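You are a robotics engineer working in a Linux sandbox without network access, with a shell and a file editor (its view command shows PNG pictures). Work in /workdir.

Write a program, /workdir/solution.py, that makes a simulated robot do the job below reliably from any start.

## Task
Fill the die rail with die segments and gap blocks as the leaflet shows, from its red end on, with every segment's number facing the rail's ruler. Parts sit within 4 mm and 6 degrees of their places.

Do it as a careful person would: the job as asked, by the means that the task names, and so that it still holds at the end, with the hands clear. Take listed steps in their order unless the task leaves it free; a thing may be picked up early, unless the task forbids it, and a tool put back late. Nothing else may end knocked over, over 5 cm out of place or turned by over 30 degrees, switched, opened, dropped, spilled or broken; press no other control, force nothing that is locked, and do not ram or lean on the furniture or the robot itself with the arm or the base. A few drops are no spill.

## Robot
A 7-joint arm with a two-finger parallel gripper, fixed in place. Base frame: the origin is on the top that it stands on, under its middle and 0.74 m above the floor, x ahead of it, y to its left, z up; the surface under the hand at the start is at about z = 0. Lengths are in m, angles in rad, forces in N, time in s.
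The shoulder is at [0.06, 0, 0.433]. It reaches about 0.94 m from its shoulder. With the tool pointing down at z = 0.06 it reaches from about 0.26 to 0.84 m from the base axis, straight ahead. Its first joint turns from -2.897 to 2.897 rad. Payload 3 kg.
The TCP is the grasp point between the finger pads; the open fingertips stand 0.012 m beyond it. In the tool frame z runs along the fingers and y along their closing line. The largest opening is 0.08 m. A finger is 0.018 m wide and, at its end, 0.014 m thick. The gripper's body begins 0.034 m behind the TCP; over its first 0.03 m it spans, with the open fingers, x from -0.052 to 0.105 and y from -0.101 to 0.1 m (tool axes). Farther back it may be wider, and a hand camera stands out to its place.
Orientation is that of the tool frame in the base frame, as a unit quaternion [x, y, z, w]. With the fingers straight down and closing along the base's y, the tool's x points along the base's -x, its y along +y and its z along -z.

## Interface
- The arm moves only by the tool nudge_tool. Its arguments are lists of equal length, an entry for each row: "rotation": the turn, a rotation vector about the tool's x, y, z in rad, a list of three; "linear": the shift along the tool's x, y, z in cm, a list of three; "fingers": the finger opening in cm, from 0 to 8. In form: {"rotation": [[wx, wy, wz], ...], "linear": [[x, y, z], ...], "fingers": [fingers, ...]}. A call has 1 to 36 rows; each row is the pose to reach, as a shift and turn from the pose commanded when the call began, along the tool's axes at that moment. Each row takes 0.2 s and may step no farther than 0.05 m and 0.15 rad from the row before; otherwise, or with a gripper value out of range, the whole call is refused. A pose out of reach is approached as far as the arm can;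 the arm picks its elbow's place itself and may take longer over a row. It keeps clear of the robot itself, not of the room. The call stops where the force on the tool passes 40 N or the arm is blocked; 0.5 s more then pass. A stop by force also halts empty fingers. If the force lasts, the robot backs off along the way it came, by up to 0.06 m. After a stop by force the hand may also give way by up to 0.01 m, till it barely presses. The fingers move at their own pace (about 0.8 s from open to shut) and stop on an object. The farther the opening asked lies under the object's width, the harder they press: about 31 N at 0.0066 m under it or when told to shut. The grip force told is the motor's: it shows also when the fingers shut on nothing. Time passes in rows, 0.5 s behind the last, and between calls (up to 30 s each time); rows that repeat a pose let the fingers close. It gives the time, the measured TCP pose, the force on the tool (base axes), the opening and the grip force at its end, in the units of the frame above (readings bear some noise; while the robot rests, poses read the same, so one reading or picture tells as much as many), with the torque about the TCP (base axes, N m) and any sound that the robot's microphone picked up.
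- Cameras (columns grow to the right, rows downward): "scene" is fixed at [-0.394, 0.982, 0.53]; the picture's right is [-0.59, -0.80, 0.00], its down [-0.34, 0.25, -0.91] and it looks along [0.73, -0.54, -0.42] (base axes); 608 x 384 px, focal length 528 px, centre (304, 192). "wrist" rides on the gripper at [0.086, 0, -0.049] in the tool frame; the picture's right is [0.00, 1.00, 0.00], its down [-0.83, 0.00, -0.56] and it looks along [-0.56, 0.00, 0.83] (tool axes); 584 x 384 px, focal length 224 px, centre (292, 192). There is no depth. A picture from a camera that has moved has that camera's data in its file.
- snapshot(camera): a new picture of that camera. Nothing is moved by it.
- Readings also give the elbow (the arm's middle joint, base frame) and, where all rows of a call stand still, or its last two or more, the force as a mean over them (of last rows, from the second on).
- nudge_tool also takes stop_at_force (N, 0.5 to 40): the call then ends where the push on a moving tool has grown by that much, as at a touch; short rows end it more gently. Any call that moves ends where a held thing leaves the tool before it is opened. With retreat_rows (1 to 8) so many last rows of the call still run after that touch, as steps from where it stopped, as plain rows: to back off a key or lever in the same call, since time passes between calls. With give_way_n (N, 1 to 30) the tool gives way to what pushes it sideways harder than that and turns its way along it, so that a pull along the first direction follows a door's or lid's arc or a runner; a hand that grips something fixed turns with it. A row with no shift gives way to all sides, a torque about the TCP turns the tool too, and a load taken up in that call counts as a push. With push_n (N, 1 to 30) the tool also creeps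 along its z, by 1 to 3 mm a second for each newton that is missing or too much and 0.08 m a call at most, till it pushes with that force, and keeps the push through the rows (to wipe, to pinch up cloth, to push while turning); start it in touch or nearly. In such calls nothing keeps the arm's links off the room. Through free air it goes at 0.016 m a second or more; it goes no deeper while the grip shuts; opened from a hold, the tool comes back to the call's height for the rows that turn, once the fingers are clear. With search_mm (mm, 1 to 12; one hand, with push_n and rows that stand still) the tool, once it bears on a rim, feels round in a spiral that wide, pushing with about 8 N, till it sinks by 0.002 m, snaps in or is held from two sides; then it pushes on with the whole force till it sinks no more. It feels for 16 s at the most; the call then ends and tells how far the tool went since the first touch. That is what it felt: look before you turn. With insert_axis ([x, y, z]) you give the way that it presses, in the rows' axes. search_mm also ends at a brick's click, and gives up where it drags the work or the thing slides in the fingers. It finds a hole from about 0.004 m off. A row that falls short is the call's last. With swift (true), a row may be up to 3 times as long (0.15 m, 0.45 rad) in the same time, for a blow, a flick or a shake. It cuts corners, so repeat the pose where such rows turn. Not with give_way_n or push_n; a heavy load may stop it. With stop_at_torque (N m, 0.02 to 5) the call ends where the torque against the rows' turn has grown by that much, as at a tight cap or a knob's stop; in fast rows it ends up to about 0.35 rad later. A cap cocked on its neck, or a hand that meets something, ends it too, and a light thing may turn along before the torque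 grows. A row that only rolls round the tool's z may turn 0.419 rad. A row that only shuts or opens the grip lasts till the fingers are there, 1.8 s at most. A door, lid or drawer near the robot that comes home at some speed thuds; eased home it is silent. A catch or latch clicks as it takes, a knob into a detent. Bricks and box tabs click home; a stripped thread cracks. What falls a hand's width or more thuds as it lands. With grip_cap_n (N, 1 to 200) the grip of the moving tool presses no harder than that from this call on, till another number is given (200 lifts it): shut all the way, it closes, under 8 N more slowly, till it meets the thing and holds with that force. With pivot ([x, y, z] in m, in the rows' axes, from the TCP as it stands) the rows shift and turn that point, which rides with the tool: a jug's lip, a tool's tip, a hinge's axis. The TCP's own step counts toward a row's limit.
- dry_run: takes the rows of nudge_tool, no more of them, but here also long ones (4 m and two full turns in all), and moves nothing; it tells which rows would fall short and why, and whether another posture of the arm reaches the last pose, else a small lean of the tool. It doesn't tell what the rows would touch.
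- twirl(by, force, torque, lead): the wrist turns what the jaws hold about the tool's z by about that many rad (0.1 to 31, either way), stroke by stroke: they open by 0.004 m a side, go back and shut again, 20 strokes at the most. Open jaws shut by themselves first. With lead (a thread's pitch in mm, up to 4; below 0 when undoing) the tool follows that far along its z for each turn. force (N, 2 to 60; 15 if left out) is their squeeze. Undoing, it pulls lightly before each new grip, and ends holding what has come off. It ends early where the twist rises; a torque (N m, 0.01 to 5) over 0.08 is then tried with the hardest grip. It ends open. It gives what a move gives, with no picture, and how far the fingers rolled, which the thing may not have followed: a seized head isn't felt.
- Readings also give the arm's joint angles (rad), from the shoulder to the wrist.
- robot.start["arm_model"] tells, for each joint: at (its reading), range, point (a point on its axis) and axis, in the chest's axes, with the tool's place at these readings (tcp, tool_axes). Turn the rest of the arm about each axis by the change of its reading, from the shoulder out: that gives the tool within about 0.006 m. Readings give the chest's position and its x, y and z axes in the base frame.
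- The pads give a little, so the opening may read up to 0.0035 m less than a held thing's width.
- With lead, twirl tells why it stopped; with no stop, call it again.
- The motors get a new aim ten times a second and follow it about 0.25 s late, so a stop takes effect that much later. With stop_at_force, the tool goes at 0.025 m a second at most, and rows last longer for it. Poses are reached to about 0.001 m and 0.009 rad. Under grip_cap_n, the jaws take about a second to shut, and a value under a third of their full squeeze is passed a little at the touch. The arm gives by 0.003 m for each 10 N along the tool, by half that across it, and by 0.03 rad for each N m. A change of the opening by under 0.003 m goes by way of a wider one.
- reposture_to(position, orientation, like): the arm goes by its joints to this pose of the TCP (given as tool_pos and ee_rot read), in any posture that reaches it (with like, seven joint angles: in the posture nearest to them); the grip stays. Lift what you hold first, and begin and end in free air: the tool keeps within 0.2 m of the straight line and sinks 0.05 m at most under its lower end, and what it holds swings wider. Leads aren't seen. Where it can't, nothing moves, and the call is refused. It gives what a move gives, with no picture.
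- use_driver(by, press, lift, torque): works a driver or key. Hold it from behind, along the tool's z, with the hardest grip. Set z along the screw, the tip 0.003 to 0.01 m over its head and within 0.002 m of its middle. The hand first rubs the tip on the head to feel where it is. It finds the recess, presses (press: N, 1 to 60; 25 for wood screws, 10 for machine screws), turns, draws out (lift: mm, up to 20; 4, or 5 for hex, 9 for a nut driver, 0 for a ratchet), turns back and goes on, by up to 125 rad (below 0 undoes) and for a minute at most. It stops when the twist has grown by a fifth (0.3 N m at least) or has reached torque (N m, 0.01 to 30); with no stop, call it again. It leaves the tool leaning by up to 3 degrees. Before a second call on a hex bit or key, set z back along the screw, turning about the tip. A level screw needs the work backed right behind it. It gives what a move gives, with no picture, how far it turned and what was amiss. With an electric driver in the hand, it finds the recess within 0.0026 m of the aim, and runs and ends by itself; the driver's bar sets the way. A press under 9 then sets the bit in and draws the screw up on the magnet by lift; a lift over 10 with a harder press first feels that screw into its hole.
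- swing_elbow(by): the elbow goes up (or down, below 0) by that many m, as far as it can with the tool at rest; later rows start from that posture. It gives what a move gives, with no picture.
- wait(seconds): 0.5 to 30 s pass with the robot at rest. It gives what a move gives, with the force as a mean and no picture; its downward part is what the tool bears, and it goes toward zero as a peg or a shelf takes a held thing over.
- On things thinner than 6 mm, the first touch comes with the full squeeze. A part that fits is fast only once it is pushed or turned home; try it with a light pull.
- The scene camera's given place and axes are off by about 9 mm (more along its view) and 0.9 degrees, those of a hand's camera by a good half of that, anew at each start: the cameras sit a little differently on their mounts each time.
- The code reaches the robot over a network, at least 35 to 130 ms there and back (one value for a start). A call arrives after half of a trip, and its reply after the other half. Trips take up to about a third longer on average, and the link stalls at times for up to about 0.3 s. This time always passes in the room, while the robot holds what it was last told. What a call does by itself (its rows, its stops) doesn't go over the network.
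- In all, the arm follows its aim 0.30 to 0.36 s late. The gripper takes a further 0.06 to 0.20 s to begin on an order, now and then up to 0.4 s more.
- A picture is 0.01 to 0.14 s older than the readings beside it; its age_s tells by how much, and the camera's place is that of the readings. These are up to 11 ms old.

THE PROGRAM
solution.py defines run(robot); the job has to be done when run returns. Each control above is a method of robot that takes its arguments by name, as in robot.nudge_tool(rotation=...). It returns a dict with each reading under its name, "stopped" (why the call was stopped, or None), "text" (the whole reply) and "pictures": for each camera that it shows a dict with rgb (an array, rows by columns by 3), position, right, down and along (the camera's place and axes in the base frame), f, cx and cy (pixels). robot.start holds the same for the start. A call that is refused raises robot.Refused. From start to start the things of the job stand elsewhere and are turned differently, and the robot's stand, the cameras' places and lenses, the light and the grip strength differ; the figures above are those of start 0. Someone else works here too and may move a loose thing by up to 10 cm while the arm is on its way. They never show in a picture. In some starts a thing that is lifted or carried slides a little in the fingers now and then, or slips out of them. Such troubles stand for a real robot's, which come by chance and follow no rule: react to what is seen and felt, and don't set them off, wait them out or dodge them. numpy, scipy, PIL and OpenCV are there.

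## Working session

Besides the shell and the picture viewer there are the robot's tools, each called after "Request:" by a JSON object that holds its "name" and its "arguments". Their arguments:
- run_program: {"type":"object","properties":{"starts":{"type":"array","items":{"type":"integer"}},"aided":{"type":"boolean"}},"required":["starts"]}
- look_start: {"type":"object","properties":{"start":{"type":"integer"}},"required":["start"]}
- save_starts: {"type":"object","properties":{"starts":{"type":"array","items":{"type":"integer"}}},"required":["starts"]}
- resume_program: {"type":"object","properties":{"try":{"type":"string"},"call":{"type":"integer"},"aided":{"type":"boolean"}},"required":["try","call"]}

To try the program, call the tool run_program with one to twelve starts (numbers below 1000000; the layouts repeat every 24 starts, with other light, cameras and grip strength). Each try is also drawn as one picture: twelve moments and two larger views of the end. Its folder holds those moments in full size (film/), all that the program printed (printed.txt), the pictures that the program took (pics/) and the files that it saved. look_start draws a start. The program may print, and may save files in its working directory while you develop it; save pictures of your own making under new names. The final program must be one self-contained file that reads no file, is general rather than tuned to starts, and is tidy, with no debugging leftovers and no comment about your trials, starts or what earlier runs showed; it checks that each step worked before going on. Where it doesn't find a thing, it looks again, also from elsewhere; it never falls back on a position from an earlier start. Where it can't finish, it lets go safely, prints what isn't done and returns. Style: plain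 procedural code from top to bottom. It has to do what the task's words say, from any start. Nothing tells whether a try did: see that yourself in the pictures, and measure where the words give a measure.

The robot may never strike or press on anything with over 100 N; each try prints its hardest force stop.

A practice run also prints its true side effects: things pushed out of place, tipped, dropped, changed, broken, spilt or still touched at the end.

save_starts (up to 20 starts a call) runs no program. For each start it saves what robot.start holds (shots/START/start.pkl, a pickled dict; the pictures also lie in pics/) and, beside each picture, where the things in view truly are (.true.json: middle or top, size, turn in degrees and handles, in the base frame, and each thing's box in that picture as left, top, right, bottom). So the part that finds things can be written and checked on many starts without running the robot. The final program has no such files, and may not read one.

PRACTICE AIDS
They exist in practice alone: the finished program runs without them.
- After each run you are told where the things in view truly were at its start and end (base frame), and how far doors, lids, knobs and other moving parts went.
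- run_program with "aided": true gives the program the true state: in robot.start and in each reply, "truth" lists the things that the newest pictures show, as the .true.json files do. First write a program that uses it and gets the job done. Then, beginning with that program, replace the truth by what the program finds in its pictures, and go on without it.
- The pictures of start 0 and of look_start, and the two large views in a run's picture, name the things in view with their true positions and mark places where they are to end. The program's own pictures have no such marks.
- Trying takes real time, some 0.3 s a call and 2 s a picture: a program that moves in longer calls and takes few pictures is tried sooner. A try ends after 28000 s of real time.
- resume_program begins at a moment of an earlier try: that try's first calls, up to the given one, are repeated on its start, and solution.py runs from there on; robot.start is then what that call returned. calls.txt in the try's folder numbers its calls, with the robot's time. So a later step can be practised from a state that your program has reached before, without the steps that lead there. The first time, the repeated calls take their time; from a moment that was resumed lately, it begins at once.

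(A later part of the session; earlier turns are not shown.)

```bash
cd /workdir && sed -n 931,1360p solution.py
```

```text
    steps = np.arange(-PATCH, PATCH + 1) * pitch
    pixels = middle + np.stack(np.meshgrid(steps, steps), -1)
    layers, depths = evidence(world, view, pixels, known)
    down, right = np.gradient(np.log(sample(view.rgb, pixels) + 20), axis=(0, 1))
    slope = right + 1j * down
    run = -(slope ** 2).mean(-1) / ((np.abs(slope) ** 2).mean(-1) + 1e-3) * (layers[0] != 0)
    lens = np.diag([view.focal / pitch, view.focal / pitch, 1])
    lens[:2, 2] = (view.centre - middle) / pitch + PATCH + 0.5
    return SimpleNamespace(eye=view.at[:3, 3], lens=lens @ inverse(view.at)[:3], weight=min(200 / depth, 1.3),
                           layers=layers.reshape(len(layers), -1), run=run.ravel(), depths=depths.ravel())


def sight_of(world, spot, views, known):
    """What some pictures show round a spot, with the boxes of all that is known and the kinds found so far."""
    things = joined([scenery(world), layer(0)] + [solids([part], -0.6) for part in known])
    return SimpleNamespace(spot=spot, views=views, things=things, kinds=[part.kind for part in known],
                           patches=[patch_of(world, view, spot, known) for view in views])


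def cells_of(patch, ats, points):
    """Where a part's points fall in a patch, as cells and as complex numbers, and which are in sight."""
    lenses = np.float32(patch.lens @ ats).swapaxes(0, 1)
    across, down, depth = lenses @ np.float32(np.insert(points, 3, 1, 1).T)
    across, down = np.clip(across / depth, 0, 2 * PATCH), np.clip(down / depth, 0, 2 * PATCH)
    cells = down.astype(np.int32) * (2 * PATCH + 1) + across.astype(np.int32)
    return cells, across + 1j * down, depth < patch.depths[cells] + 4


def room_round(kind, ats, things, enough=12.0):
    """The room between a part and other things, at each of the poses."""
    middles, halves = part_shape(kind).core
    return clearance(ats[:, None] @ middles, halves, things, enough)


def match(kind, ats, sight, count):
    """The evidence for a part at each of the poses, from so many points of its skin and its rim.

    Sinking into other things counts against a pose; less so in a rough match with few points."""
    shape = part_shape(kind)
    facing, rim = np.float32(shape.facing[:count]), shape.rim[:count]
    layer_of = shape.painted[:count] * (2 + 2 * list(KINDS).index(kind)) + (ats[:, 2, :3] @ facing.T > 0.5)
    total = np.zeros(len(ats))
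    for patch in sight.patches:
        toward = np.float32(np.einsum("nij,ni->nj", ats[:, :3, :3], unit(patch.eye - middle_of(ats))))
        side = (toward @ np.float32(SIDES.T)).argmax(1)
        cells, _, seen = cells_of(patch, ats, shape.skin[:count])
        area = np.maximum(toward @ facing.T, 0) * (seen & shape.skin_seen[side, :count])
        colours = (area * patch.layers[layer_of, cells]).mean(1) * len(shape.skin) * SKIN_PATCH
        cells, where, seen = cells_of(patch, ats, rim[:, 0])
        way = np.conj(cells_of(patch, ats, rim[:, 0] + rim[:, 1])[1] - where)
        along = (way * way * patch.run[cells]).real / (np.abs(way) + 1e-6) - 0.1 * np.abs(way)
        lines = (along * (seen & shape.rim_seen[side, :count])).mean(1) * len(shape.rim) * RIM_PITCH
        total += patch.weight * (colours + 15 * lines)
    sunk = np.maximum(-room_round(kind, ats, sight.things, 0) - 1 - 300 / count, 0)
    return total / sum(patch.weight for patch in sight.patches) / 1000 - 0.4 * sunk


def middle_of(at):
    """The middle of a part's body."""
    return place(at, 22 * Z[None])[..., 0, :]


def new_part(kind, at, score=0.0):
    return SimpleNamespace(kind=kind, shape=part_shape(kind), at=at, score=score, moves=0, views=[])


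def but(parts, *left_out):
    return [part for part in parts if all(part is not other for other in left_out)]


def resting_poses(world, kind, spot):
    """Groups of poses in which a part may rest near a spot: on the mat, on a fixture or in its groove."""
    yaw, dx, dy = combinations(np.arange(0, 360, 20.0), (-8, 0, 8), (-8, 0, 8))
    levels, slotted = [0], []
    for fixture, top in [(world.rail, RAIL_TOP)] + [(rack, RACK_TOP) for rack in world.racks]:
        if clearance(flat(*spot[:2], 0.0, top)[None, None], np.zeros(3), solids([fixture]))[0] < 8:
            along, turn = combinations(np.arange(-16, 17, 4.0), (0.0, 180))
            slotted.append(fixture.at @ flat(place(inverse(fixture.at), spot[None])[0, 0] + along, 0, turn, top - TANG))
            levels.append(top)
    return slotted + [flat(spot[0] + dx, spot[1] + dy, yaw, level) @ rest
                      for level in levels for rest in part_shape(kind).rests]


def leaning_poses(kind, sight):
    """Groups of poses of any turn in which a part touches something near a spot."""
    turns = pose(turn=Rotation.random(1500, 0).as_rotvec(degrees=True)) @ pose(-22 * Z)
    groups = []
    for shift in zip(*combinations((-9, 0, 9), (-9, 0, 9), np.arange(20, 93, 9))):
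        ats = pose(sight.spot * (1, 1, 0) + shift) @ turns
        groups.append(ats[np.abs(room_round(kind, ats, sight.things, 7)) < 6])
    return [ats for ats in groups if len(ats)]


def best_of(kind, groups, sight):
    """The best few parts from each group of poses, by a rough match."""
    parts = []
    for ats in groups:
        scores = match(kind, ats, sight, 50)
        parts += [new_part(kind, ats[index], scores[index]) for index in np.argsort(-scores)[:4]]
    return parts


def improved(parts, sight, steps, count, ways=(0, 1, 5)):
    """The parts after shifts (ways 0 to 2) and turns (3 to 5) that raise their evidence, the best first."""
    moves = (np.eye(6) * (1, 1, 1, 2, 2, 2))[list(ways)]
    moves = np.concatenate([np.zeros((1, 6)), moves, -moves])
    better = []
    for kind in dict.fromkeys(part.kind for part in parts):
        ats = np.array([part.at for part in parts if part.kind == kind])
        for step in steps:
            middles = pose(middle_of(ats))[:, None]
            tried = middles @ pose(step * moves[:, :3], step * moves[:, 3:]) @ inverse(middles) @ ats[:, None]
            scores = match(kind, tried.reshape(-1, 4, 4), sight, count).reshape(len(ats), -1)
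            ats = tried[np.arange(len(ats)), scores.argmax(1)]
        better += [new_part(kind, at, score) for at, score in zip(ats, scores.max(1))]
    return sorted(better, key=lambda part: -part.score)


def resting_guesses(world, sight):
    """Parts that may rest at a spot, the likeliest first."""
    parts = [part for kind in KINDS for part in best_of(kind, resting_poses(world, kind, sight.spot), sight)]
    parts = improved(sorted(parts, key=lambda part: -part.score)[:130], sight, (4, 3, 2), 120)[:20]
    parts += [new_part(kind, part.at @ turn) for part in parts[:2] for kind in KINDS
              for turn in pose(turn=[0 * Z, 180 * Z]) if (kind == "gap") == (part.kind == "gap")]
    return improved(improved(parts, sight, (3, 2, 1.5), 250)[:14], sight, (1.2, 0.8, 0.6), 700)


def leaning_guesses(kind, sight):
    """Parts of one kind that may lean on something at a spot, the likeliest first."""
    parts = best_of(kind, leaning_poses(kind, sight), sight)
    parts = improved(sorted(parts, key=lambda part: -part.score)[:150], sight, (5, 4, 4, 3, 3, 2), 120, range(6))[:30]
    parts += [new_part(kind, part.at @ flat(0, 0, 180.0)) for part in parts[:3]]
    parts = improved(parts, sight, (3, 3, 2, 2, 1.5, 1.5), 250, range(6))[:12]
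    return improved(parts, sight, (1.5, 1.2, 1, 0.8, 0.6), 700, range(6))


def leans(part):
    """Whether a part is in none of the turns in which it could rest by itself."""
    return np.abs(part.shape.rests[:, 2, :3] - part.at[2, :3]).max(1).min() > 1e-3


def in_groove(world, part):
    return length((inverse(world.rail.at) @ part.at)[1:3, 3] - (0, RAIL_TOP - TANG)) < 2.5


def measure(world, part, views, things):
    """Fit a part to the edges in the pictures, as far as it is free to move; gives how well they bear it out."""
    obstacles = joined([things, moved(part.at, part.shape.core, -0.6)])
    play = ((1.5, 1.5, 1.5, 2, 2, 2) if leans(part) else (1.5, 0.5, 0, 0, 0, 0) if in_groove(world, part)
            else (1.5, 1.5, 0, 0, 0, 2))
    fit_edges(world, [part], views, obstacles, (3, 2.5, 2, 1.5, 1.5), play, world.rail.at)
    part.views = views
    return edge_support(part, views, obstacles)


def strokes_of(image):
    return cv2.GaussianBlur(image, (0, 0), 1.2) - cv2.GaussianBlur(image, (0, 0), 4)


@lru_cache
def number_of(kind):
    """The strokes of the number on a segment's label, at two pixels to the millimetre."""
    text = np.zeros((100, 140), np.uint8)
    cv2.putText(text, str(KINDS[kind][0]), (10, 80), cv2.FONT_HERSHEY_SIMPLEX, 2.5, 255, 8)
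    left, top, wide, high = cv2.boundingRect(text)
    width = min(27.0, 1.3 * KINDS[kind][0])
    size = 2 * round(width / 2), 2 * round(width / 3)
    text = cv2.resize(np.float32(text[top:top + high, left:left + wide]), size, interpolation=cv2.INTER_AREA)
    return strokes_of(np.pad(text, 10))[8:-8, 8:-8] * (-1 if kind in DARK_INK else 1)


def legibility(part, sight):
    """How much better than by chance the pictures show a part's number where it ought to be; 0 if none can."""
    if part.kind == "gap":
        return 0.0
    number, scores = number_of(part.kind), []
    down, right = (np.linspace(1 - size, size - 1, size) / 4 for size in np.add(number.shape, 8))
    points = place(part.at, np.stack(np.broadcast_arrays(right, -HALF_WIDTH, 28.2 - down[:, None]), -1))
    corners = points[[6, 6, -7, -7], [6, -7, 6, -7]]
    for view in sight.views:
        if -unit(view.at[:3, 3] - corners[0]) @ part.at[:3, 1] > 0.3 and shows_all(view, corners, sight.things):
            seen = strokes_of(tones_at(view, project(view, points)[0])[..., 0].copy())
            scores.append(cv2.matchTemplate(seen, number, cv2.TM_CCOEFF_NORMED).max() - 0.42)
    return max(scores + [-0.15]) if scores else 0.0


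def rivals(one, other):
    """Whether two guesses differ in kind or in which way round the part lies."""
    turns = flat(0, 0, np.array([0.0, 180] if one.kind == "gap" else [0.0]))
    return one.kind != other.kind or length(turn_of(inverse(one.at) @ other.at @ turns)).min() > 35


def distinct(parts):
    """The first of each set of guesses that are no rivals."""
    kept = []
    for part in parts:
        if all(rivals(part, other) for other in kept):
            kept.append(part)
    return kept


def ranked(world, parts, sight):
    """The parts, measured and in the order of their merit, which joins their evidence, edges and number.

    A part has less merit if it leans, or if its kind has been found elsewhere."""
    for part in parts:
        part.support = measure(world, part, sight.views, sight.things)
        part.merit = (part.score + 10 * part.support + 7 * legibility(part, sight) - LEAD_IN_MERIT * leans(part)
                      - (sight.kinds.count(part.kind) > (part.kind == "gap")))
    return sorted(parts, key=lambda part: -part.merit)


def finalists(world, sight):
    """The few distinct parts that may be at a spot, the best first. The part that is sought may also lean."""
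    parts = ranked(world, distinct(resting_guesses(world, sight))[:6], sight)
    if world.sought and len(sight.views) > 1 and parts[0].support < 0.85:
        parts += ranked(world, distinct(leaning_guesses(world.sought, sight))[:4], sight)
    return distinct(sorted(parts, key=lambda part: -part.merit))


def identify(world, spot):
    """Look at a spot from more and more sides till it is plain what lies there; None if nothing does."""
    views, part = views_of(world, spot, 1.35 * CLOSE)[:4], None
    for _ in range(5):
        if len(views) >= 2:
            part, *rest = finalists(world, sight_of(world, spot, views, world.parts))
            if part.score < FAINT and not (in_groove(world, part) and part.support > 0.7):
                return None
            if all(other.merit < part.merit - LEAD_IN_MERIT for other in rest) or len(views) >= 5:
                break
            spot = middle_of(part.at)
        if not any(look_at(world, spot, CLOSE * factor, views) for factor in (1, 1.3, 1.7, 2.3)):
            break
        views = views + world.views[-1:]
    return part


def unexplained(world, points):
    """How strongly the pictures show an unknown part at some heights over each point of the bench."""
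    points = points[:, None] + np.outer(HEIGHTS, Z)
    total, weights = np.zeros((2,) + points.shape[:2])
    for view in world.views:
        pixels, depth = project(view, points)
        seen = in_frame(view, pixels).all(1) & (unit(view.at[:3, 3] - points[:, 1])[:, 2] > 0.45)
        if seen.any():
            layers, limit = evidence(world, view, pixels[seen], world.parts)
            weight = (depth[seen] < limit) * np.minimum(300 / depth[seen], 1.3) ** 2
            total[seen] += np.clip(layers[1:].max(0), -3, 3) * weight
            weights[seen] += weight
    return total / (weights + 0.3)


def find_parts(world, lengthwise, crosswise, least):
    """Identify all that the pictures show on a stretch of the bench, and that isn't known yet."""
    grid = bench(world, lengthwise, crosswise, 0)
    plate = STAND[0][:1], STAND[1][:1] * (1, 1, 10)
    open_ground = clearance(pose(grid)[:, None], np.zeros(3), joined([plate, solids([world.leaflet])])) > 0
    strength, stale = np.zeros((len(grid), len(HEIGHTS)), np.float32), open_ground
    while True:
        strength[stale] = unexplained(world, grid[stale])
        smooth = cv2.blur(strength.reshape(len(lengthwise), len(crosswise), -1), (3, 3)).max(-1).ravel() * open_ground
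        if smooth.max() < least:
            return
        spot = grid[smooth.argmax()]
        peak = (length(grid - spot) < 20) & (smooth > 0.9 * smooth.max())
        part = identify(world, grid[peak].mean(0) + 25 * Z)
        if part:
            world.parts.append(part)
        open_ground = open_ground & (length(grid - spot) > (10 if part else 35))
        stale = open_ground & (length(grid - spot) < 130)


def find_parts_near(world, point, least):
    lengthwise, crosswise = place(inverse(world.rail.at), point[None])[0, :2] - (RAIL_ROOM / 2, 0)
    find_parts(world, BENCH_LENGTH[np.abs(BENCH_LENGTH - lengthwise) < 150],
               BENCH_WIDTH[np.abs(BENCH_WIDTH - crosswise) < 150], least)


def take_stock(world, least):
    """Look over the whole bench for parts that aren't known."""
    cover(world, bench(world, np.linspace(-440, 440, 5), (-120, 60, 240)), 330, 2)
    find_parts(world, BENCH_LENGTH, BENCH_WIDTH, least)


def confirm(world, part):
    """Whether the pictures show a part as it is thought to lie; if so, it is measured again."""
    spot = middle_of(part.at)
    views = views_of(world, spot, 2.3 * CLOSE)[:4]
    if not views:
        return False
    sight = sight_of(world, spot, views, but(world.parts, part))
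    same, turned = (improved([new_part(part.kind, part.at @ turn)], sight, (1.5, 1, 0.7), 700,
                             () if in_groove(world, part) else (0, 1, 5))[0] for turn in pose(turn=[0 * Z, 180 * Z]))
    best = ranked(world, [same, turned] + distinct(resting_guesses(world, sight))[:3], sight)[0]
    if (same.support < (0.62 if in_groove(world, part) else 0.48) or length(middle_of(same.at) - spot) > 3
            or same.merit < max(best.merit - LEAD_IN_MERIT, turned.merit - 0.5)):
        return False
    measure(world, part, part.views[-3:] + views, sight.things)
    return True


def look_round(world, part):
    """Forget a part, and see what there is round the place where it was."""
    spot = middle_of(part.at) * (1, 1, 0) + 25 * Z
    world.parts = but(world.parts, part)
    cover(world, spot[None], 1.3 * CLOSE, 2)
    known = len(world.parts)
    find_parts_near(world, spot, 0.95)
    if len(world.parts) == known:
        world.parts += filter(None, [identify(world, spot)])


def verify(world, part):
    """Whether a part lies as it is thought to. In doubt, look from more sides; if it doesn't, look round for it."""
    if confirm(world, part):
        return True
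    cover(world, middle_of(part.at)[None], CLOSE, 3)
    if confirm(world, part):
        return True
    look_round(world, part)
    return False


def read_leaflet(world):
    """The kinds of part that the leaflet's steps show, in their order."""
    board, order = world.leaflet.at @ BOARD, []
    inks = (np.array([tone for _, tone in KINDS.values()]) - (0.55, -0.22, 0.07)) * (1, 0.75, 0.75)
    spots = np.concatenate([np.column_stack(combinations((-1.5, 0, 1.5), (-2, 0, 2), 0)),
                            np.column_stack(combinations((-24, -20, 22, 26), (8, 12), 0))])
    for row, column in (divmod(panel, 4) for panel in range(1, 12)):
        if RAIL_ROOM - sum(KINDS[kind][0] for kind in order) < 15:
            break
        points = place(board, spots + (-152.5 + 100.5 * column, 227.5 - 88 * row, 0))
        for distance in (230, 270, 320, None):
            sharpness = [unit(view.at[:3, 3] - points[4]) @ board[:3, 2] / project(view, points[4])[1]
                         * shows_all(view, points, STAND) for view in world.views]
            if max(sharpness) > 1 / 350 or not distance:
                break
            look_at(world, points[4], distance, facing=board[:3, 2], slant=0)
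        view = world.views[np.argmax(sharpness)]
        tones = tones_at(view, project(view, points)[0][None])[0]
        misses = length((np.median(tones[:9], 0) - np.median(tones[9:], 0) - inks) * (0.4, 1, 1))
        if misses.min() > 0.35:
            raise RuntimeError(f"step {len(order) + 2} of the leaflet can't be read")
        order.append(list(KINDS)[misses.argmin()])
    return order


# ---------------------------------------------------------------- planning

PAD_POINTS = np.column_stack(combinations(np.arange(-7.5, 8, 3), 0, np.arange(-9.0, 11, 2.75)))
SLACKS = np.array([7.0, 14, 28])
LEAD = 4.0


def things_round(world, part):
    """The boxes of everything but the part and the table."""
    return joined([world.walls, solids([world.rail] + world.racks + but(world.parts, part))])


def obstacles_to(world, part):
    return joined([things_round(world, part), layer(0)])


def grips_on(part, skews):
    """Ways to grip a part as it lies.

    Gives the tool's poses, the part's poses in the shut hand, the widths and the costs."""
    flip, skew, tilt, aside, height = combinations((0.0, 180), skews, np.arange(-60, 61, 10.0),
                                                   (0.0, -3, 3, -7, 7, -12, 12, -18, 18), np.arange(-2, 19, 2.0))
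    groups = []
    for axis, (middle, half) in enumerate(zip(*part.shape.jaws)):
        across = part.at[:3, axis]
        if abs(across[2]) < 0.6:
            level = frame((part.at @ middle)[:3, 3], across, across * across[2] - Z)
            centred = level @ flat(0, 0, flip) @ pose(np.column_stack([aside, 0 * aside, -height]))
            leaning = pose(turn=np.outer(tilt, Y))
            holds = inverse(centred @ leaning) @ part.at
            touching = (np.abs(place(inverse(holds @ middle), PAD_POINTS)) < half).all(-1)
            share = touching.mean(1)
            centre = touching @ PAD_POINTS / np.maximum(touching.sum(1), 1)[:, None]
            lever = (place(holds, part.shape.weight_at[None])[:, 0] - centre) * (1, 0, 0.4)
            cost = (4 * np.maximum(0.8 - share, 0) + length(lever) * part.shape.half / 200
                    + (tilt / 50) ** 2 + 3 * across[2] ** 2 + np.abs(skew) / 8 + (axis == 2))
            columns = centred @ flat(0, 0, skew) @ leaning, holds, 2 * half[axis] + 0 * cost, cost
            groups.append([column[share > 0.27] for column in columns])
    return joined(groups)


def tightness(room):
    """What it costs to have little room; infinite where there is too little."""
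    return np.where(room > 1.5, 0.3 * np.maximum(4.5 - room, 0), np.inf)


def way_out(world, tool, joints, opening, load, obstacles):
    """A posture above all parts from which a straight move leads to a low pose; None if there is none."""
    for way in (Z, unit(Z - tool[:3, 2]), -tool[:3, 2]):
        path = pose(np.outer(np.arange(0, 250, 5), way)) @ tool
        path = path[:np.argmax(hand_room(path, opening, layer(world.floor), load) > 11) + 1]
        hand, held = hand_room(path, opening, obstacles), clearance(path[:, None] @ load[0], load[1], obstacles)
        if hand.min() > 1.4 and held.min() > min(held[0], 1.5) - 0.5:
            postures_on_it, found = solve_joints(world.arm, path, np.tile(joints, (len(path), 1)), 10, 0)
            if found.all() and arm_room(world.arm, postures_on_it, obstacles).min() > 3:
                return postures_on_it[-1]
    return None


def slot_pose(world, start, kind):
    """Where a part sits in the rail if it begins so far from the red end."""
    return world.rail.at @ pose((start + KINDS[kind][0] / 2, 0, RAIL_TOP - TANG))


def free_spots(world, obstacles):
    """Spots on the mat with room all round, at an easy reach, near the rail and well off the table's edge."""
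    spots = bench(world, np.arange(-400, 401, 25), np.arange(-161, 231, 23), 30)
    room = clearance(pose(spots)[:, None], np.array([0, 0, 25]), obstacles, 85)
    cost = (np.abs(length(spots[:, :2]) - 480) / 150 + length(spots - bench(world, 0, 0)) / 300
            + (85 - room) / 15)
    chosen = []
    for spot in spots[np.argsort(cost)]:
        if len(chosen) < 4 and all(length(spot - other) > 60 for other in chosen):
            chosen.append(spot)
    return np.array(chosen)


def rail_landings(part, slot):
    """Poses from which a part settles into its slot: on it, or a little higher and leaning away from the arm."""
    away = np.sign((slot[:3, 3] - SHOULDER) @ slot[:3, 1])
    landings = []
    for drop, lean in ((0, 0), (4, 0), (7, 0), (5, 7), (6, 11), (6, 15)):
```

```bash
cd /workdir && sed -n 1361,1772p solution.py
```

```text
        at = slot @ pose((0, 0, drop + 3), -away * lean * X) @ pose(-3 * Z)
        aside = -away * (SLACKS[0] / 2 + 0.3 * lean) * at[:3, 1] if lean else None
        landings += [SimpleNamespace(ats=(at @ flat(0, 0, turn))[None], cost=drop / 6 + lean / 8, slot=slot, drop=drop,
                                     aside=aside) for turn in ((0.0, 180.0) if part.kind == "gap" else (0.0,))]
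    return landings


def mat_landings(world, part):
    """Groups of poses on free spots of the mat: best upright, or else lying so that the part can be turned next."""
    things = things_round(world, part)
    spots = free_spots(world, things)
    index, yaw = combinations(np.arange(len(spots)), np.arange(-150, 181, 30.0))
    level = flat(*spots[index, :2].T, heading(world.rail.at[:3, 0]) + yaw)
    groups = []
    for rest, cost in zip(part.shape.rests, (2.5, 7, 7, 8, 8, 30, 30, 30)):
        ats, upright = level @ rest, rest[2, 2] > 0.9
        side = ats[:, :3, 2 if rest[2, 2] > -0.9 else 1]
        tools = frame(middle_of(ats), ats[:, :3, 1] if upright else np.cross(side, Z), -Z - 0.58 * side)
        groups.append(SimpleNamespace(ats=ats, cost=cost + 3 * part.moves, slot=None, drop=0, aside=None, next=tools,
                                      bother=index / 8 + np.abs(yaw) / 300 * upright))
    return groups


def landings_for(world, part, slot):
    return ([] if slot is None else rail_landings(part, slot)) + mat_landings(world, part)


def landing_costs(landing, holds, widths, obstacles):
    """What each hold costs where the part is let go, as far as that is the same for all of the group."""
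    tools = landing.ats[0] @ inverse(holds)
    cost = (np.degrees(np.arccos(np.clip(-tools[:, 2, 2], -1, 1))) / 60) ** 2 + landing.cost
    cost[tools[:, 2, 2] > -0.3] = np.inf
    checks = [(0 * X, SLACKS[0], layer(0))]
    if landing.slot is not None:
        cost[np.abs(holds[:, 1, 1]) < 0.9] = np.inf
        checks = [(0 * X, -1, obstacles), (0 * X, SLACKS[0], obstacles), (LEAD * landing.slot[:3, 0], -1, obstacles)]
    room = np.full(len(holds), 6.0)
    for shift, slack, things in checks:
        left = np.isfinite(cost) & (room > 0)
        there = hand_room(pose(shift) @ tools[left], widths[left] + slack, things, enough=6)
        room[left] = np.minimum(room[left], there)
    return cost + tightness(room)


def plan_landing(world, part, landing, hold, width):
    """The pose of a group at which the arm best lets go of a part; None if it can at none."""
    things, tools = things_round(world, part), landing.ats @ inverse(hold)
    joints, cost = postures(world.arm, tools)
    if landing.slot is None:
        later = tightness(hand_room(landing.next, WIDEST, things) - 6) + postures(world.arm, landing.next)[1]
        cost += tightness(hand_room(tools, width + SLACKS[1], things) - 6) + np.minimum(later, 6) + landing.bother
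    for best in np.argsort(cost)[:min(3, np.isfinite(cost).sum())]:
        above = way_out(world, tools[best], joints[best], width + SLACKS[0], moved(hold, part.shape.solid),
                        joined([things, layer(0)]))
        if above is not None:
            return SimpleNamespace(at=landing.ats[best], slot=landing.slot, drop=landing.drop, aside=landing.aside,
                                   above=above, path=tool_at(world.arm, above) @ inverse(tools[best]), cost=cost[best])
    return None


def usable_grips(world, part, skews):
    """The grips on a part that have room and are within the arm's reach."""
    tools, holds, widths, cost = grips_on(part, skews)
    around = joined([obstacles_to(world, part), solids([part])])
    openings = np.minimum(widths + SLACKS[:, None], WIDEST)
    rooms = np.array([hand_room(tools, opening, around, enough=6) for opening in openings])
    cost = cost + tightness(rooms.max(0))
    for failed in world.failed_grips:
        cost += 1.5 * (length((tools - failed)[:, :3] * (20, 20, 20, 1)).max(1) < 6)
    kept = np.argsort(cost)
    kept = kept[np.isfinite(cost[kept]) & in_reach(tools[kept])]
    _, firsts, turns = np.unique(tools[kept, :3, 1:3].round(3).reshape(-1, 6), True, True, axis=0)
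    joints, effort = postures(world.arm, tools[kept[firsts]])
    return SimpleNamespace(tools=tools[kept], holds=holds[kept], widths=widths[kept], turns=turns, joints=joints[turns],
                           openings=openings[rooms.argmax(0)[kept], kept], costs=cost[kept] + effort[turns])


def plan_pick(world, part, slot):
    """The best grip from which a part can go into its slot, or else to a better place; None if there is none."""
    obstacles, best = obstacles_to(world, part), SimpleNamespace(cost=np.inf)
    groups = landings_for(world, part, slot)
    for skews, good_enough in (((0.0,), 6), ((-12.0, 12, -25, 25), np.inf), ((-36.0, 36), np.inf)):
        grips = usable_grips(world, part, skews)
        for landing in groups:
            left = np.nonzero(grips.costs + landing.cost < best.cost)[0]
            totals = np.full(len(grips.costs), np.inf)
            totals[left] = grips.costs[left] + landing_costs(landing, grips.holds[left], grips.widths[left], obstacles)
            order = np.argsort(totals)
            for index in order[np.sort(np.unique(grips.turns[order], True)[1])][:8]:
                if totals[index] < best.cost - 0.3:
                    tool, hold, width = grips.tools[index], grips.holds[index], grips.widths[index]
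                    load = moved(inverse(tool) @ part.at, part.shape.solid)
                    above = way_out(world, tool, grips.joints[index], grips.openings[index], load, obstacles)
                    end = above is not None and plan_landing(world, part, landing, hold, width)
                    if end and totals[index] + end.cost < best.cost:
                        best = SimpleNamespace(cost=totals[index] + end.cost, grip=inverse(part.at) @ tool, hold=hold,
                                               width=width, opening=grips.openings[index], above=above, landing=end)
        if best.cost < good_enough:
            break
    return best if np.isfinite(best.cost) else None


def plan_drag(world, part):
    """The best stroke of a fingertip on a part that drags it to where it can be gripped; None if there is none."""
    obstacles, best = obstacles_to(world, part), SimpleNamespace(cost=np.inf)
    along, over = heading(world.rail.at[:3, 0]), middle_of(part.at) + 100 * Z
    top = over - Z * min(ray_hits(over, -Z, *box) for box in zip(*solids([part])))
    yaw, tilt, roll, finger = combinations(np.arange(0, 360, 15.0), np.arange(-60, 61, 15.0),
                                           (0.0, -15, 15), (0, -1, 1))
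    openings, tips = WIDEST * np.abs(finger), np.outer(finger, (WIDEST / 2 + 7) * Y) + PAD_TIP * Z
    tools = pose(top) @ pointing_down(along + yaw, tilt, roll) @ pose(-tips)
    tools = raised(tools, PAD_WIDTH * np.abs(tools[:, 2, 0]) + 7 * np.abs(tools[:, 2, 1]))
    joints, costs = postures(world.arm, tools)
    costs += tightness(hand_room(tools, openings, obstacles)) + (tilt / 50) ** 2 + (roll / 25) ** 2 + np.abs(finger) / 2
    for way, distance in product(bearing(along + np.arange(0, 360, 30.0)), (30, 70)):
        path = pose(np.outer(np.linspace(5, distance, 8), way))
        if room_round(part.kind, path @ part.at, things_round(world, part)).min() > -1:
            then = usable_grips(world, new_part(part.kind, path[-1] @ part.at), (0.0,)).costs.min(initial=np.inf)
            for index in np.argsort(costs)[:60]:
                cost, opening = costs[index] + then + distance / 70, openings[index]
                if cost < best.cost and hand_room(path @ tools[index], opening, obstacles).min() > 1.5:
                    above = way_out(world, tools[index], joints[index], opening, finger_boxes(opening), obstacles)
                    if above is not None:
                        best = SimpleNamespace(cost=cost, tool=tools[index], stroke=path[-1],
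                                               opening=opening, above=above)
    return best if np.isfinite(best.cost) else None


# ---------------------------------------------------------------- handling

def let_go(world, opening, above, aside=None):
    """Open the fingers and leave; with a step aside first, one finger rights a part that was let go leaning.

    The pictures so far no longer tell how things lie."""
    world.held, world.views = None, []
    set_fingers(world, min(opening, WIDEST))
    if aside is not None:
        glide(world, pose(aside) @ world.aim, 2, stop_at_force=6)
    glide(world, above, 10)


def pick(world, part, plan):
    """Grip a part and lift it; true if it is in the hand, else the parts there are looked at again."""
    set_fingers(world, plan.opening)
    if travel(world, plan.above):
        world.views, known = [], len(world.parts)
        take_picture(world)
        if not verify(world, part):
            return False
        find_parts_near(world, middle_of(part.at), 2.2)
        if len(world.parts) > known or not travel(world, plan.above):
            return False
        above, tool, world.width = world.aim, part.at @ plan.grip, plan.width
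        if glide(world, tool, 5, stop_at_force=8):
            world.hold = pose((inverse(world.tool) @ tool)[:3, 3] * (1, 0, 1)) @ plan.hold
            set_fingers(world, 0)
            if still_holding(world) and world.gap < plan.width + 2.5:
                world.held = part
                glide(world, above, 10)
                if still_holding(world):
                    return True
        let_go(world, plan.opening, above)
        look_round(world, part)
    world.failed_grips.append(part.at @ plan.grip)
    return False


def drift(world, hold):
    """How far the part in the hand would have slid, at its farthest corner, if it were held so."""
    return length(place(hold, world.held.shape.corners) - place(world.hold, world.held.shape.corners)).max()


def measure_hold(world):
    """How the part sits in the fingers, by a new picture; None if it can't be made out.

    The farther a fit lies from the way the part was gripped, the better its edges have to be."""
    view, core = take_picture(world), world.held.shape.core
    dx, dz, pitch = combinations((0.0, -6, 6), (0.0, 6, -6, 12), (0.0, -12, 12, -24, 24))
    slides, near, far = pose(np.column_stack([dx, 0 * dx, dz]), np.outer(pitch, Y)), (3, 3, 2, 1.5), (8, 8, 6, 6, 4)
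    fits = []
    for slide, passes in [(slides[0], [near])] + [(slide, [far, near]) for slide in slides]:
        guess = new_part(world.held.kind, world.tool @ slide @ world.hold)
        for reaches in passes:
            fit_edges(world, [guess], [view], moved(guess.at, core, -0.6), reaches, (4, 1, 4, 0.3, 6, 0.3), world.tool)
        slide = inverse(world.tool) @ guess.at @ inverse(world.hold)
        hold = pose(slide[:3, 3] * (1, 0, 1), turn_of(slide) * Y) @ world.hold
        support = edge_support(guess, [view], moved(guess.at, core, -0.6))
        fits.append((support - min(drift(world, hold) / 40, 0.2), hold))
        if fits[-1][0] > 0.74:
            break
    score, hold = max(fits, key=lambda fit: fit[0])
    return hold if score > 0.45 else None


def short_of(world, at):
    """How far the part in the hand is above a pose."""
    return (world.tool @ world.hold)[2, 3] - at[2, 3]


def lower_into_rail(world, landing, spare):
    """Lower the part in the hand into the groove and slide it toward the red end; true if it went in.

    The height at which it is held up tells whether it met the part before it, the far end or the groove's rim."""
    along, across = landing.slot[:3, 0], landing.slot[:3, 1]
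    lead, offsets = min(LEAD, spare / 2), [0, 1.3, -1.3, 2.6, -2.6, 0]
    for _ in range(5):
        shift = pose(lead * along + offsets[0] * across)
        tool = shift @ raised(landing.at, 0.7) @ inverse(world.hold)
        glide(world, shift @ landing.path @ landing.at @ inverse(world.hold))
        free = glide(world, raised(tool, 3.5), 3, stop_at_force=5)
        if still_holding(world) and (free or short_of(world, landing.at) < TANG - landing.drop):
            glide(world, tool, 1.2, stop_at_force=10)
        short = short_of(world, landing.at)
        if not still_holding(world):
            return False
        if short < 5.5 - landing.drop / 4:
            glide(world, pose(-(lead + 6) * along + max(short - 0.7, 0) * Z) @ tool, 1, stop_at_force=7)
            return True
        if short + landing.drop > 28.5:
            lead += min(spare / 4, 2.5)
        elif short + landing.drop > 15:
            lead -= 0.8
        else:
            offsets.pop(0)
    return False


def lower_onto_mat(world, landing):
    """Set the part in the hand down by touch; true if it came down to the mat."""
    tool = landing.at @ inverse(world.hold)
    if glide(world, raised(tool, 6), 5, stop_at_force=5):
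        glide(world, raised(tool, -2.0), 1.2, stop_at_force=3)
    return short_of(world, landing.at) < 8


def best_landing(world, part, slot):
    """Where the part in the hand is best let go, as it sits in the fingers now; None if nowhere."""
    obstacles, best = obstacles_to(world, part), None
    for group in landings_for(world, part, slot):
        cost = landing_costs(group, world.hold[None], np.array([world.width]), obstacles)[0]
        if cost < (best.cost if best else np.inf):
            landing = plan_landing(world, part, group, world.hold, world.width)
            if landing and (best is None or landing.cost + cost < best.cost):
                best = landing
                best.cost += cost
    return best


def abandon(world):
    """Set down whatever is still in the hand, on a free spot if one can be reached, and open the fingers."""
    part, opening = world.held, world.width + SLACKS[0]
    set_fingers(world, 0)
    world.width = max(world.gap, 9)
    if still_holding(world):
        spots = free_spots(world, things_round(world, part)) * (1, 1, 0) + 170 * Z
        joints, effort = postures(world.arm, pose(spots, turn_of(world.tool)))
        if np.isfinite(effort.min()):
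            travel(world, joints[effort.argmin()])
    if still_holding(world):
        glide(world, raised(world.tool, 10 - world.tool[2, 3]), 5, stop_at_force=4)
    part.at = world.tool @ world.hold
    let_go(world, opening, raised(world.aim, max(130 - world.tool[2, 3], 0)))


def put(world, part, landing, slot, spare):
    """Take the part in the hand to its slot or to a free spot, let it go there and see how it lies."""
    for _ in range(4):
        there = travel(world, landing.above)
        hold = measure_hold(world) if still_holding(world) else None
        if hold is None:
            break
        if drift(world, hold) > 4:
            world.hold = hold
        elif there:
            above = world.aim
            if lower_onto_mat(world, landing) if landing.slot is None else lower_into_rail(world, landing, spare):
                part.at, part.views, part.moves = settled(landing), [], part.moves + 1
                let_go(world, world.width + SLACKS[0], above, landing.aside)
                take_picture(world)
                verify(world, part)
                return
            if not still_holding(world):
                break
            glide(world, above, 10)
            slot = None
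        landing = best_landing(world, part, slot)
        if landing is None:
            break
    abandon(world)
    look_round(world, part)


def drag(world, part):
    """Drag a part that can't be gripped to a better place, and see how it lies then; false if there is no way to."""
    world.parts = but(world.parts, part)
    plan = plan_drag(world, part)
    if plan is None:
        return False
    set_fingers(world, plan.opening)
    if travel(world, plan.above):
        above = world.aim
        if glide(world, raised(plan.tool, 6), 5, stop_at_force=5) \
                and not glide(world, raised(plan.tool, -6), 1, stop_at_force=3):
            touch = world.aim
            for target in (touch, plan.stroke @ touch):
                glide(world, target, 2, push_n=7, insert_axis=(-touch[2, :3]).tolist())
            glide(world, raised(world.aim, touch[2, 3] + 6 - min(world.aim[2, 3], world.tool[2, 3])))
            glide(world, raised(touch, 6), 10, stop_at_force=8)
        let_go(world, plan.opening, above)
    look_round(world, part)
    return True


def settled(landing):
    """The pose that a part takes when it is let go."""
    if landing.slot is None:
        return landing.at
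    return landing.slot @ flat(0, 0, 0.0 if landing.at[:3, 0] @ landing.slot[:3, 0] > 0 else 180.0)


# ---------------------------------------------------------------- the job

def sits_in(part, kind, slot):
    """Whether a part is of the kind and sits in the slot, with its number to the ruler."""
    offset = (inverse(slot) @ part.at)[:3, 3]
    turns = flat(0, 0, np.array([0.0, 180] if kind == "gap" else [0.0]))
    return (part.kind == kind and (np.abs(offset) < (3.8, 2.5, 2.5)).all()
            and length(turn_of(inverse(slot) @ part.at @ turns)).min() < 6)


def seated_parts(world, order, slots):
    """The parts that sit in their slots, from the red end on as far as none is lacking."""
    seated = []
    for kind, slot in zip(order, slots):
        found = [part for part in world.parts if sits_in(part, kind, slot)]
        if not found:
            break
        seated.append(found[0])
    return seated


def work_on(world, kind, slot, spare, loose):
    """Make one move toward filling a slot; false if there is none to make.

    What lies in the slot's way goes first. If a part can't be gripped, its neighbours make room or it is dragged."""
    half = KINDS[kind][0] / 2
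    space = moved(slot, boxes((2 - half, half + LEAD + 2, -HALF_WIDTH, HALF_WIDTH, 0, 150)))
    in_way = [part for part in loose if room_round(part.kind, part.at[None], space)[0] < 0]
    first = in_way or [part for part in loose if part.kind == kind]
    near = [part for part in but(loose, *first) if room_round(part.kind, part.at[None], solids(first), 70)[0] < 70]
    for parts in (first, near):
        moves = []
        for part in parts:
            goal = slot if part.kind == kind and not but(in_way, part) else None
            plan = plan_pick(world, part, goal)
            if plan:
                moves.append((plan.cost + (-2 if parts is first else 5) * part.moves, part, plan, goal))
        if moves:
            _, part, plan, goal = min(moves, key=lambda move: move[0])
            if pick(world, part, plan):
                put(world, part, plan.landing, goal, spare)
            return True
    return any(drag(world, part) for part in first)


def fill_rail(world, order):
    """Move parts till new pictures show all of them in their slots."""
    starts = np.cumsum([0] + [KINDS[kind][0] for kind in order])
    slots = [slot_pose(world, start, kind) for start, kind in zip(starts, order)]
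    searches = [[0.95, 0.95, 0.7, 0.5] for _ in order]
    for _ in range(90):
        seated, world.views = seated_parts(world, order, slots), []
        world.floor = max([PARTS_TOP] + [place(part.at, part.shape.corners)[:, 2].max() for part in world.parts])
        if len(seated) == len(order):
            for point in bench(world, (-70, 70), 0, 50):
                look_at(world, point, CLOSE, facing=unit(Z - world.rail.at[:3, 1]), slant=0)
            cover(world, bench(world, (-90, 0, 90), 0, 50), CLOSE, 3)
            if all(verify(world, part) for part in seated) and len(seated_parts(world, order, slots)) == len(order):
                return
            continue
        index, world.sought = len(seated), order[len(seated)]
        world.undone = "placing " + ", ".join(order[index:])
        loose = [part for part in but(world.parts, *seated) if part.kind in order]
        found = any(part.kind == world.sought for part in loose)
        if found and work_on(world, world.sought, slots[index], RAIL_ROOM - starts[index + 1], loose):
            continue
        if not searches[index]:
            raise RuntimeError(f"the {world.sought} part can't be {'gripped' if found else 'found'}")
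        world.parts = world.parts if len(searches[index]) > 3 and not found else seated
        take_stock(world, searches[index].pop(0))
    raise RuntimeError("the parts don't stay in their places")


def run(robot):
    """Survey the bench, read the leaflet, find the parts, fill the rail and withdraw."""
    world = SimpleNamespace(robot=robot, arm=arm_from(robot.start), held=None, opening=WIDEST, mount=np.eye(4),
                            views=[], mat=MAT, walls=STAND, floor=LEAFLET_TOP, fixtures=[], parts=[],
                            failed_grips=[], sought=None, undone="filling the rail")
    note(world, robot.start)
    world.aim, home = world.tool, world.joints
    world.camera = inverse(world.tool) @ view_from(world, robot.start["pictures"]["wrist"]).given
    try:
        survey(world)
        order = read_leaflet(world)
        take_stock(world, 0.95)
        fill_rail(world, order)
        print("The rail is filled:", ", ".join(order))
    except (RuntimeError, ValueError, robot.Refused) as reason:
        print(f"Not done: {world.undone}, as {reason}")
        if world.held is not None:
            abandon(world)
    travel(world, home)
```

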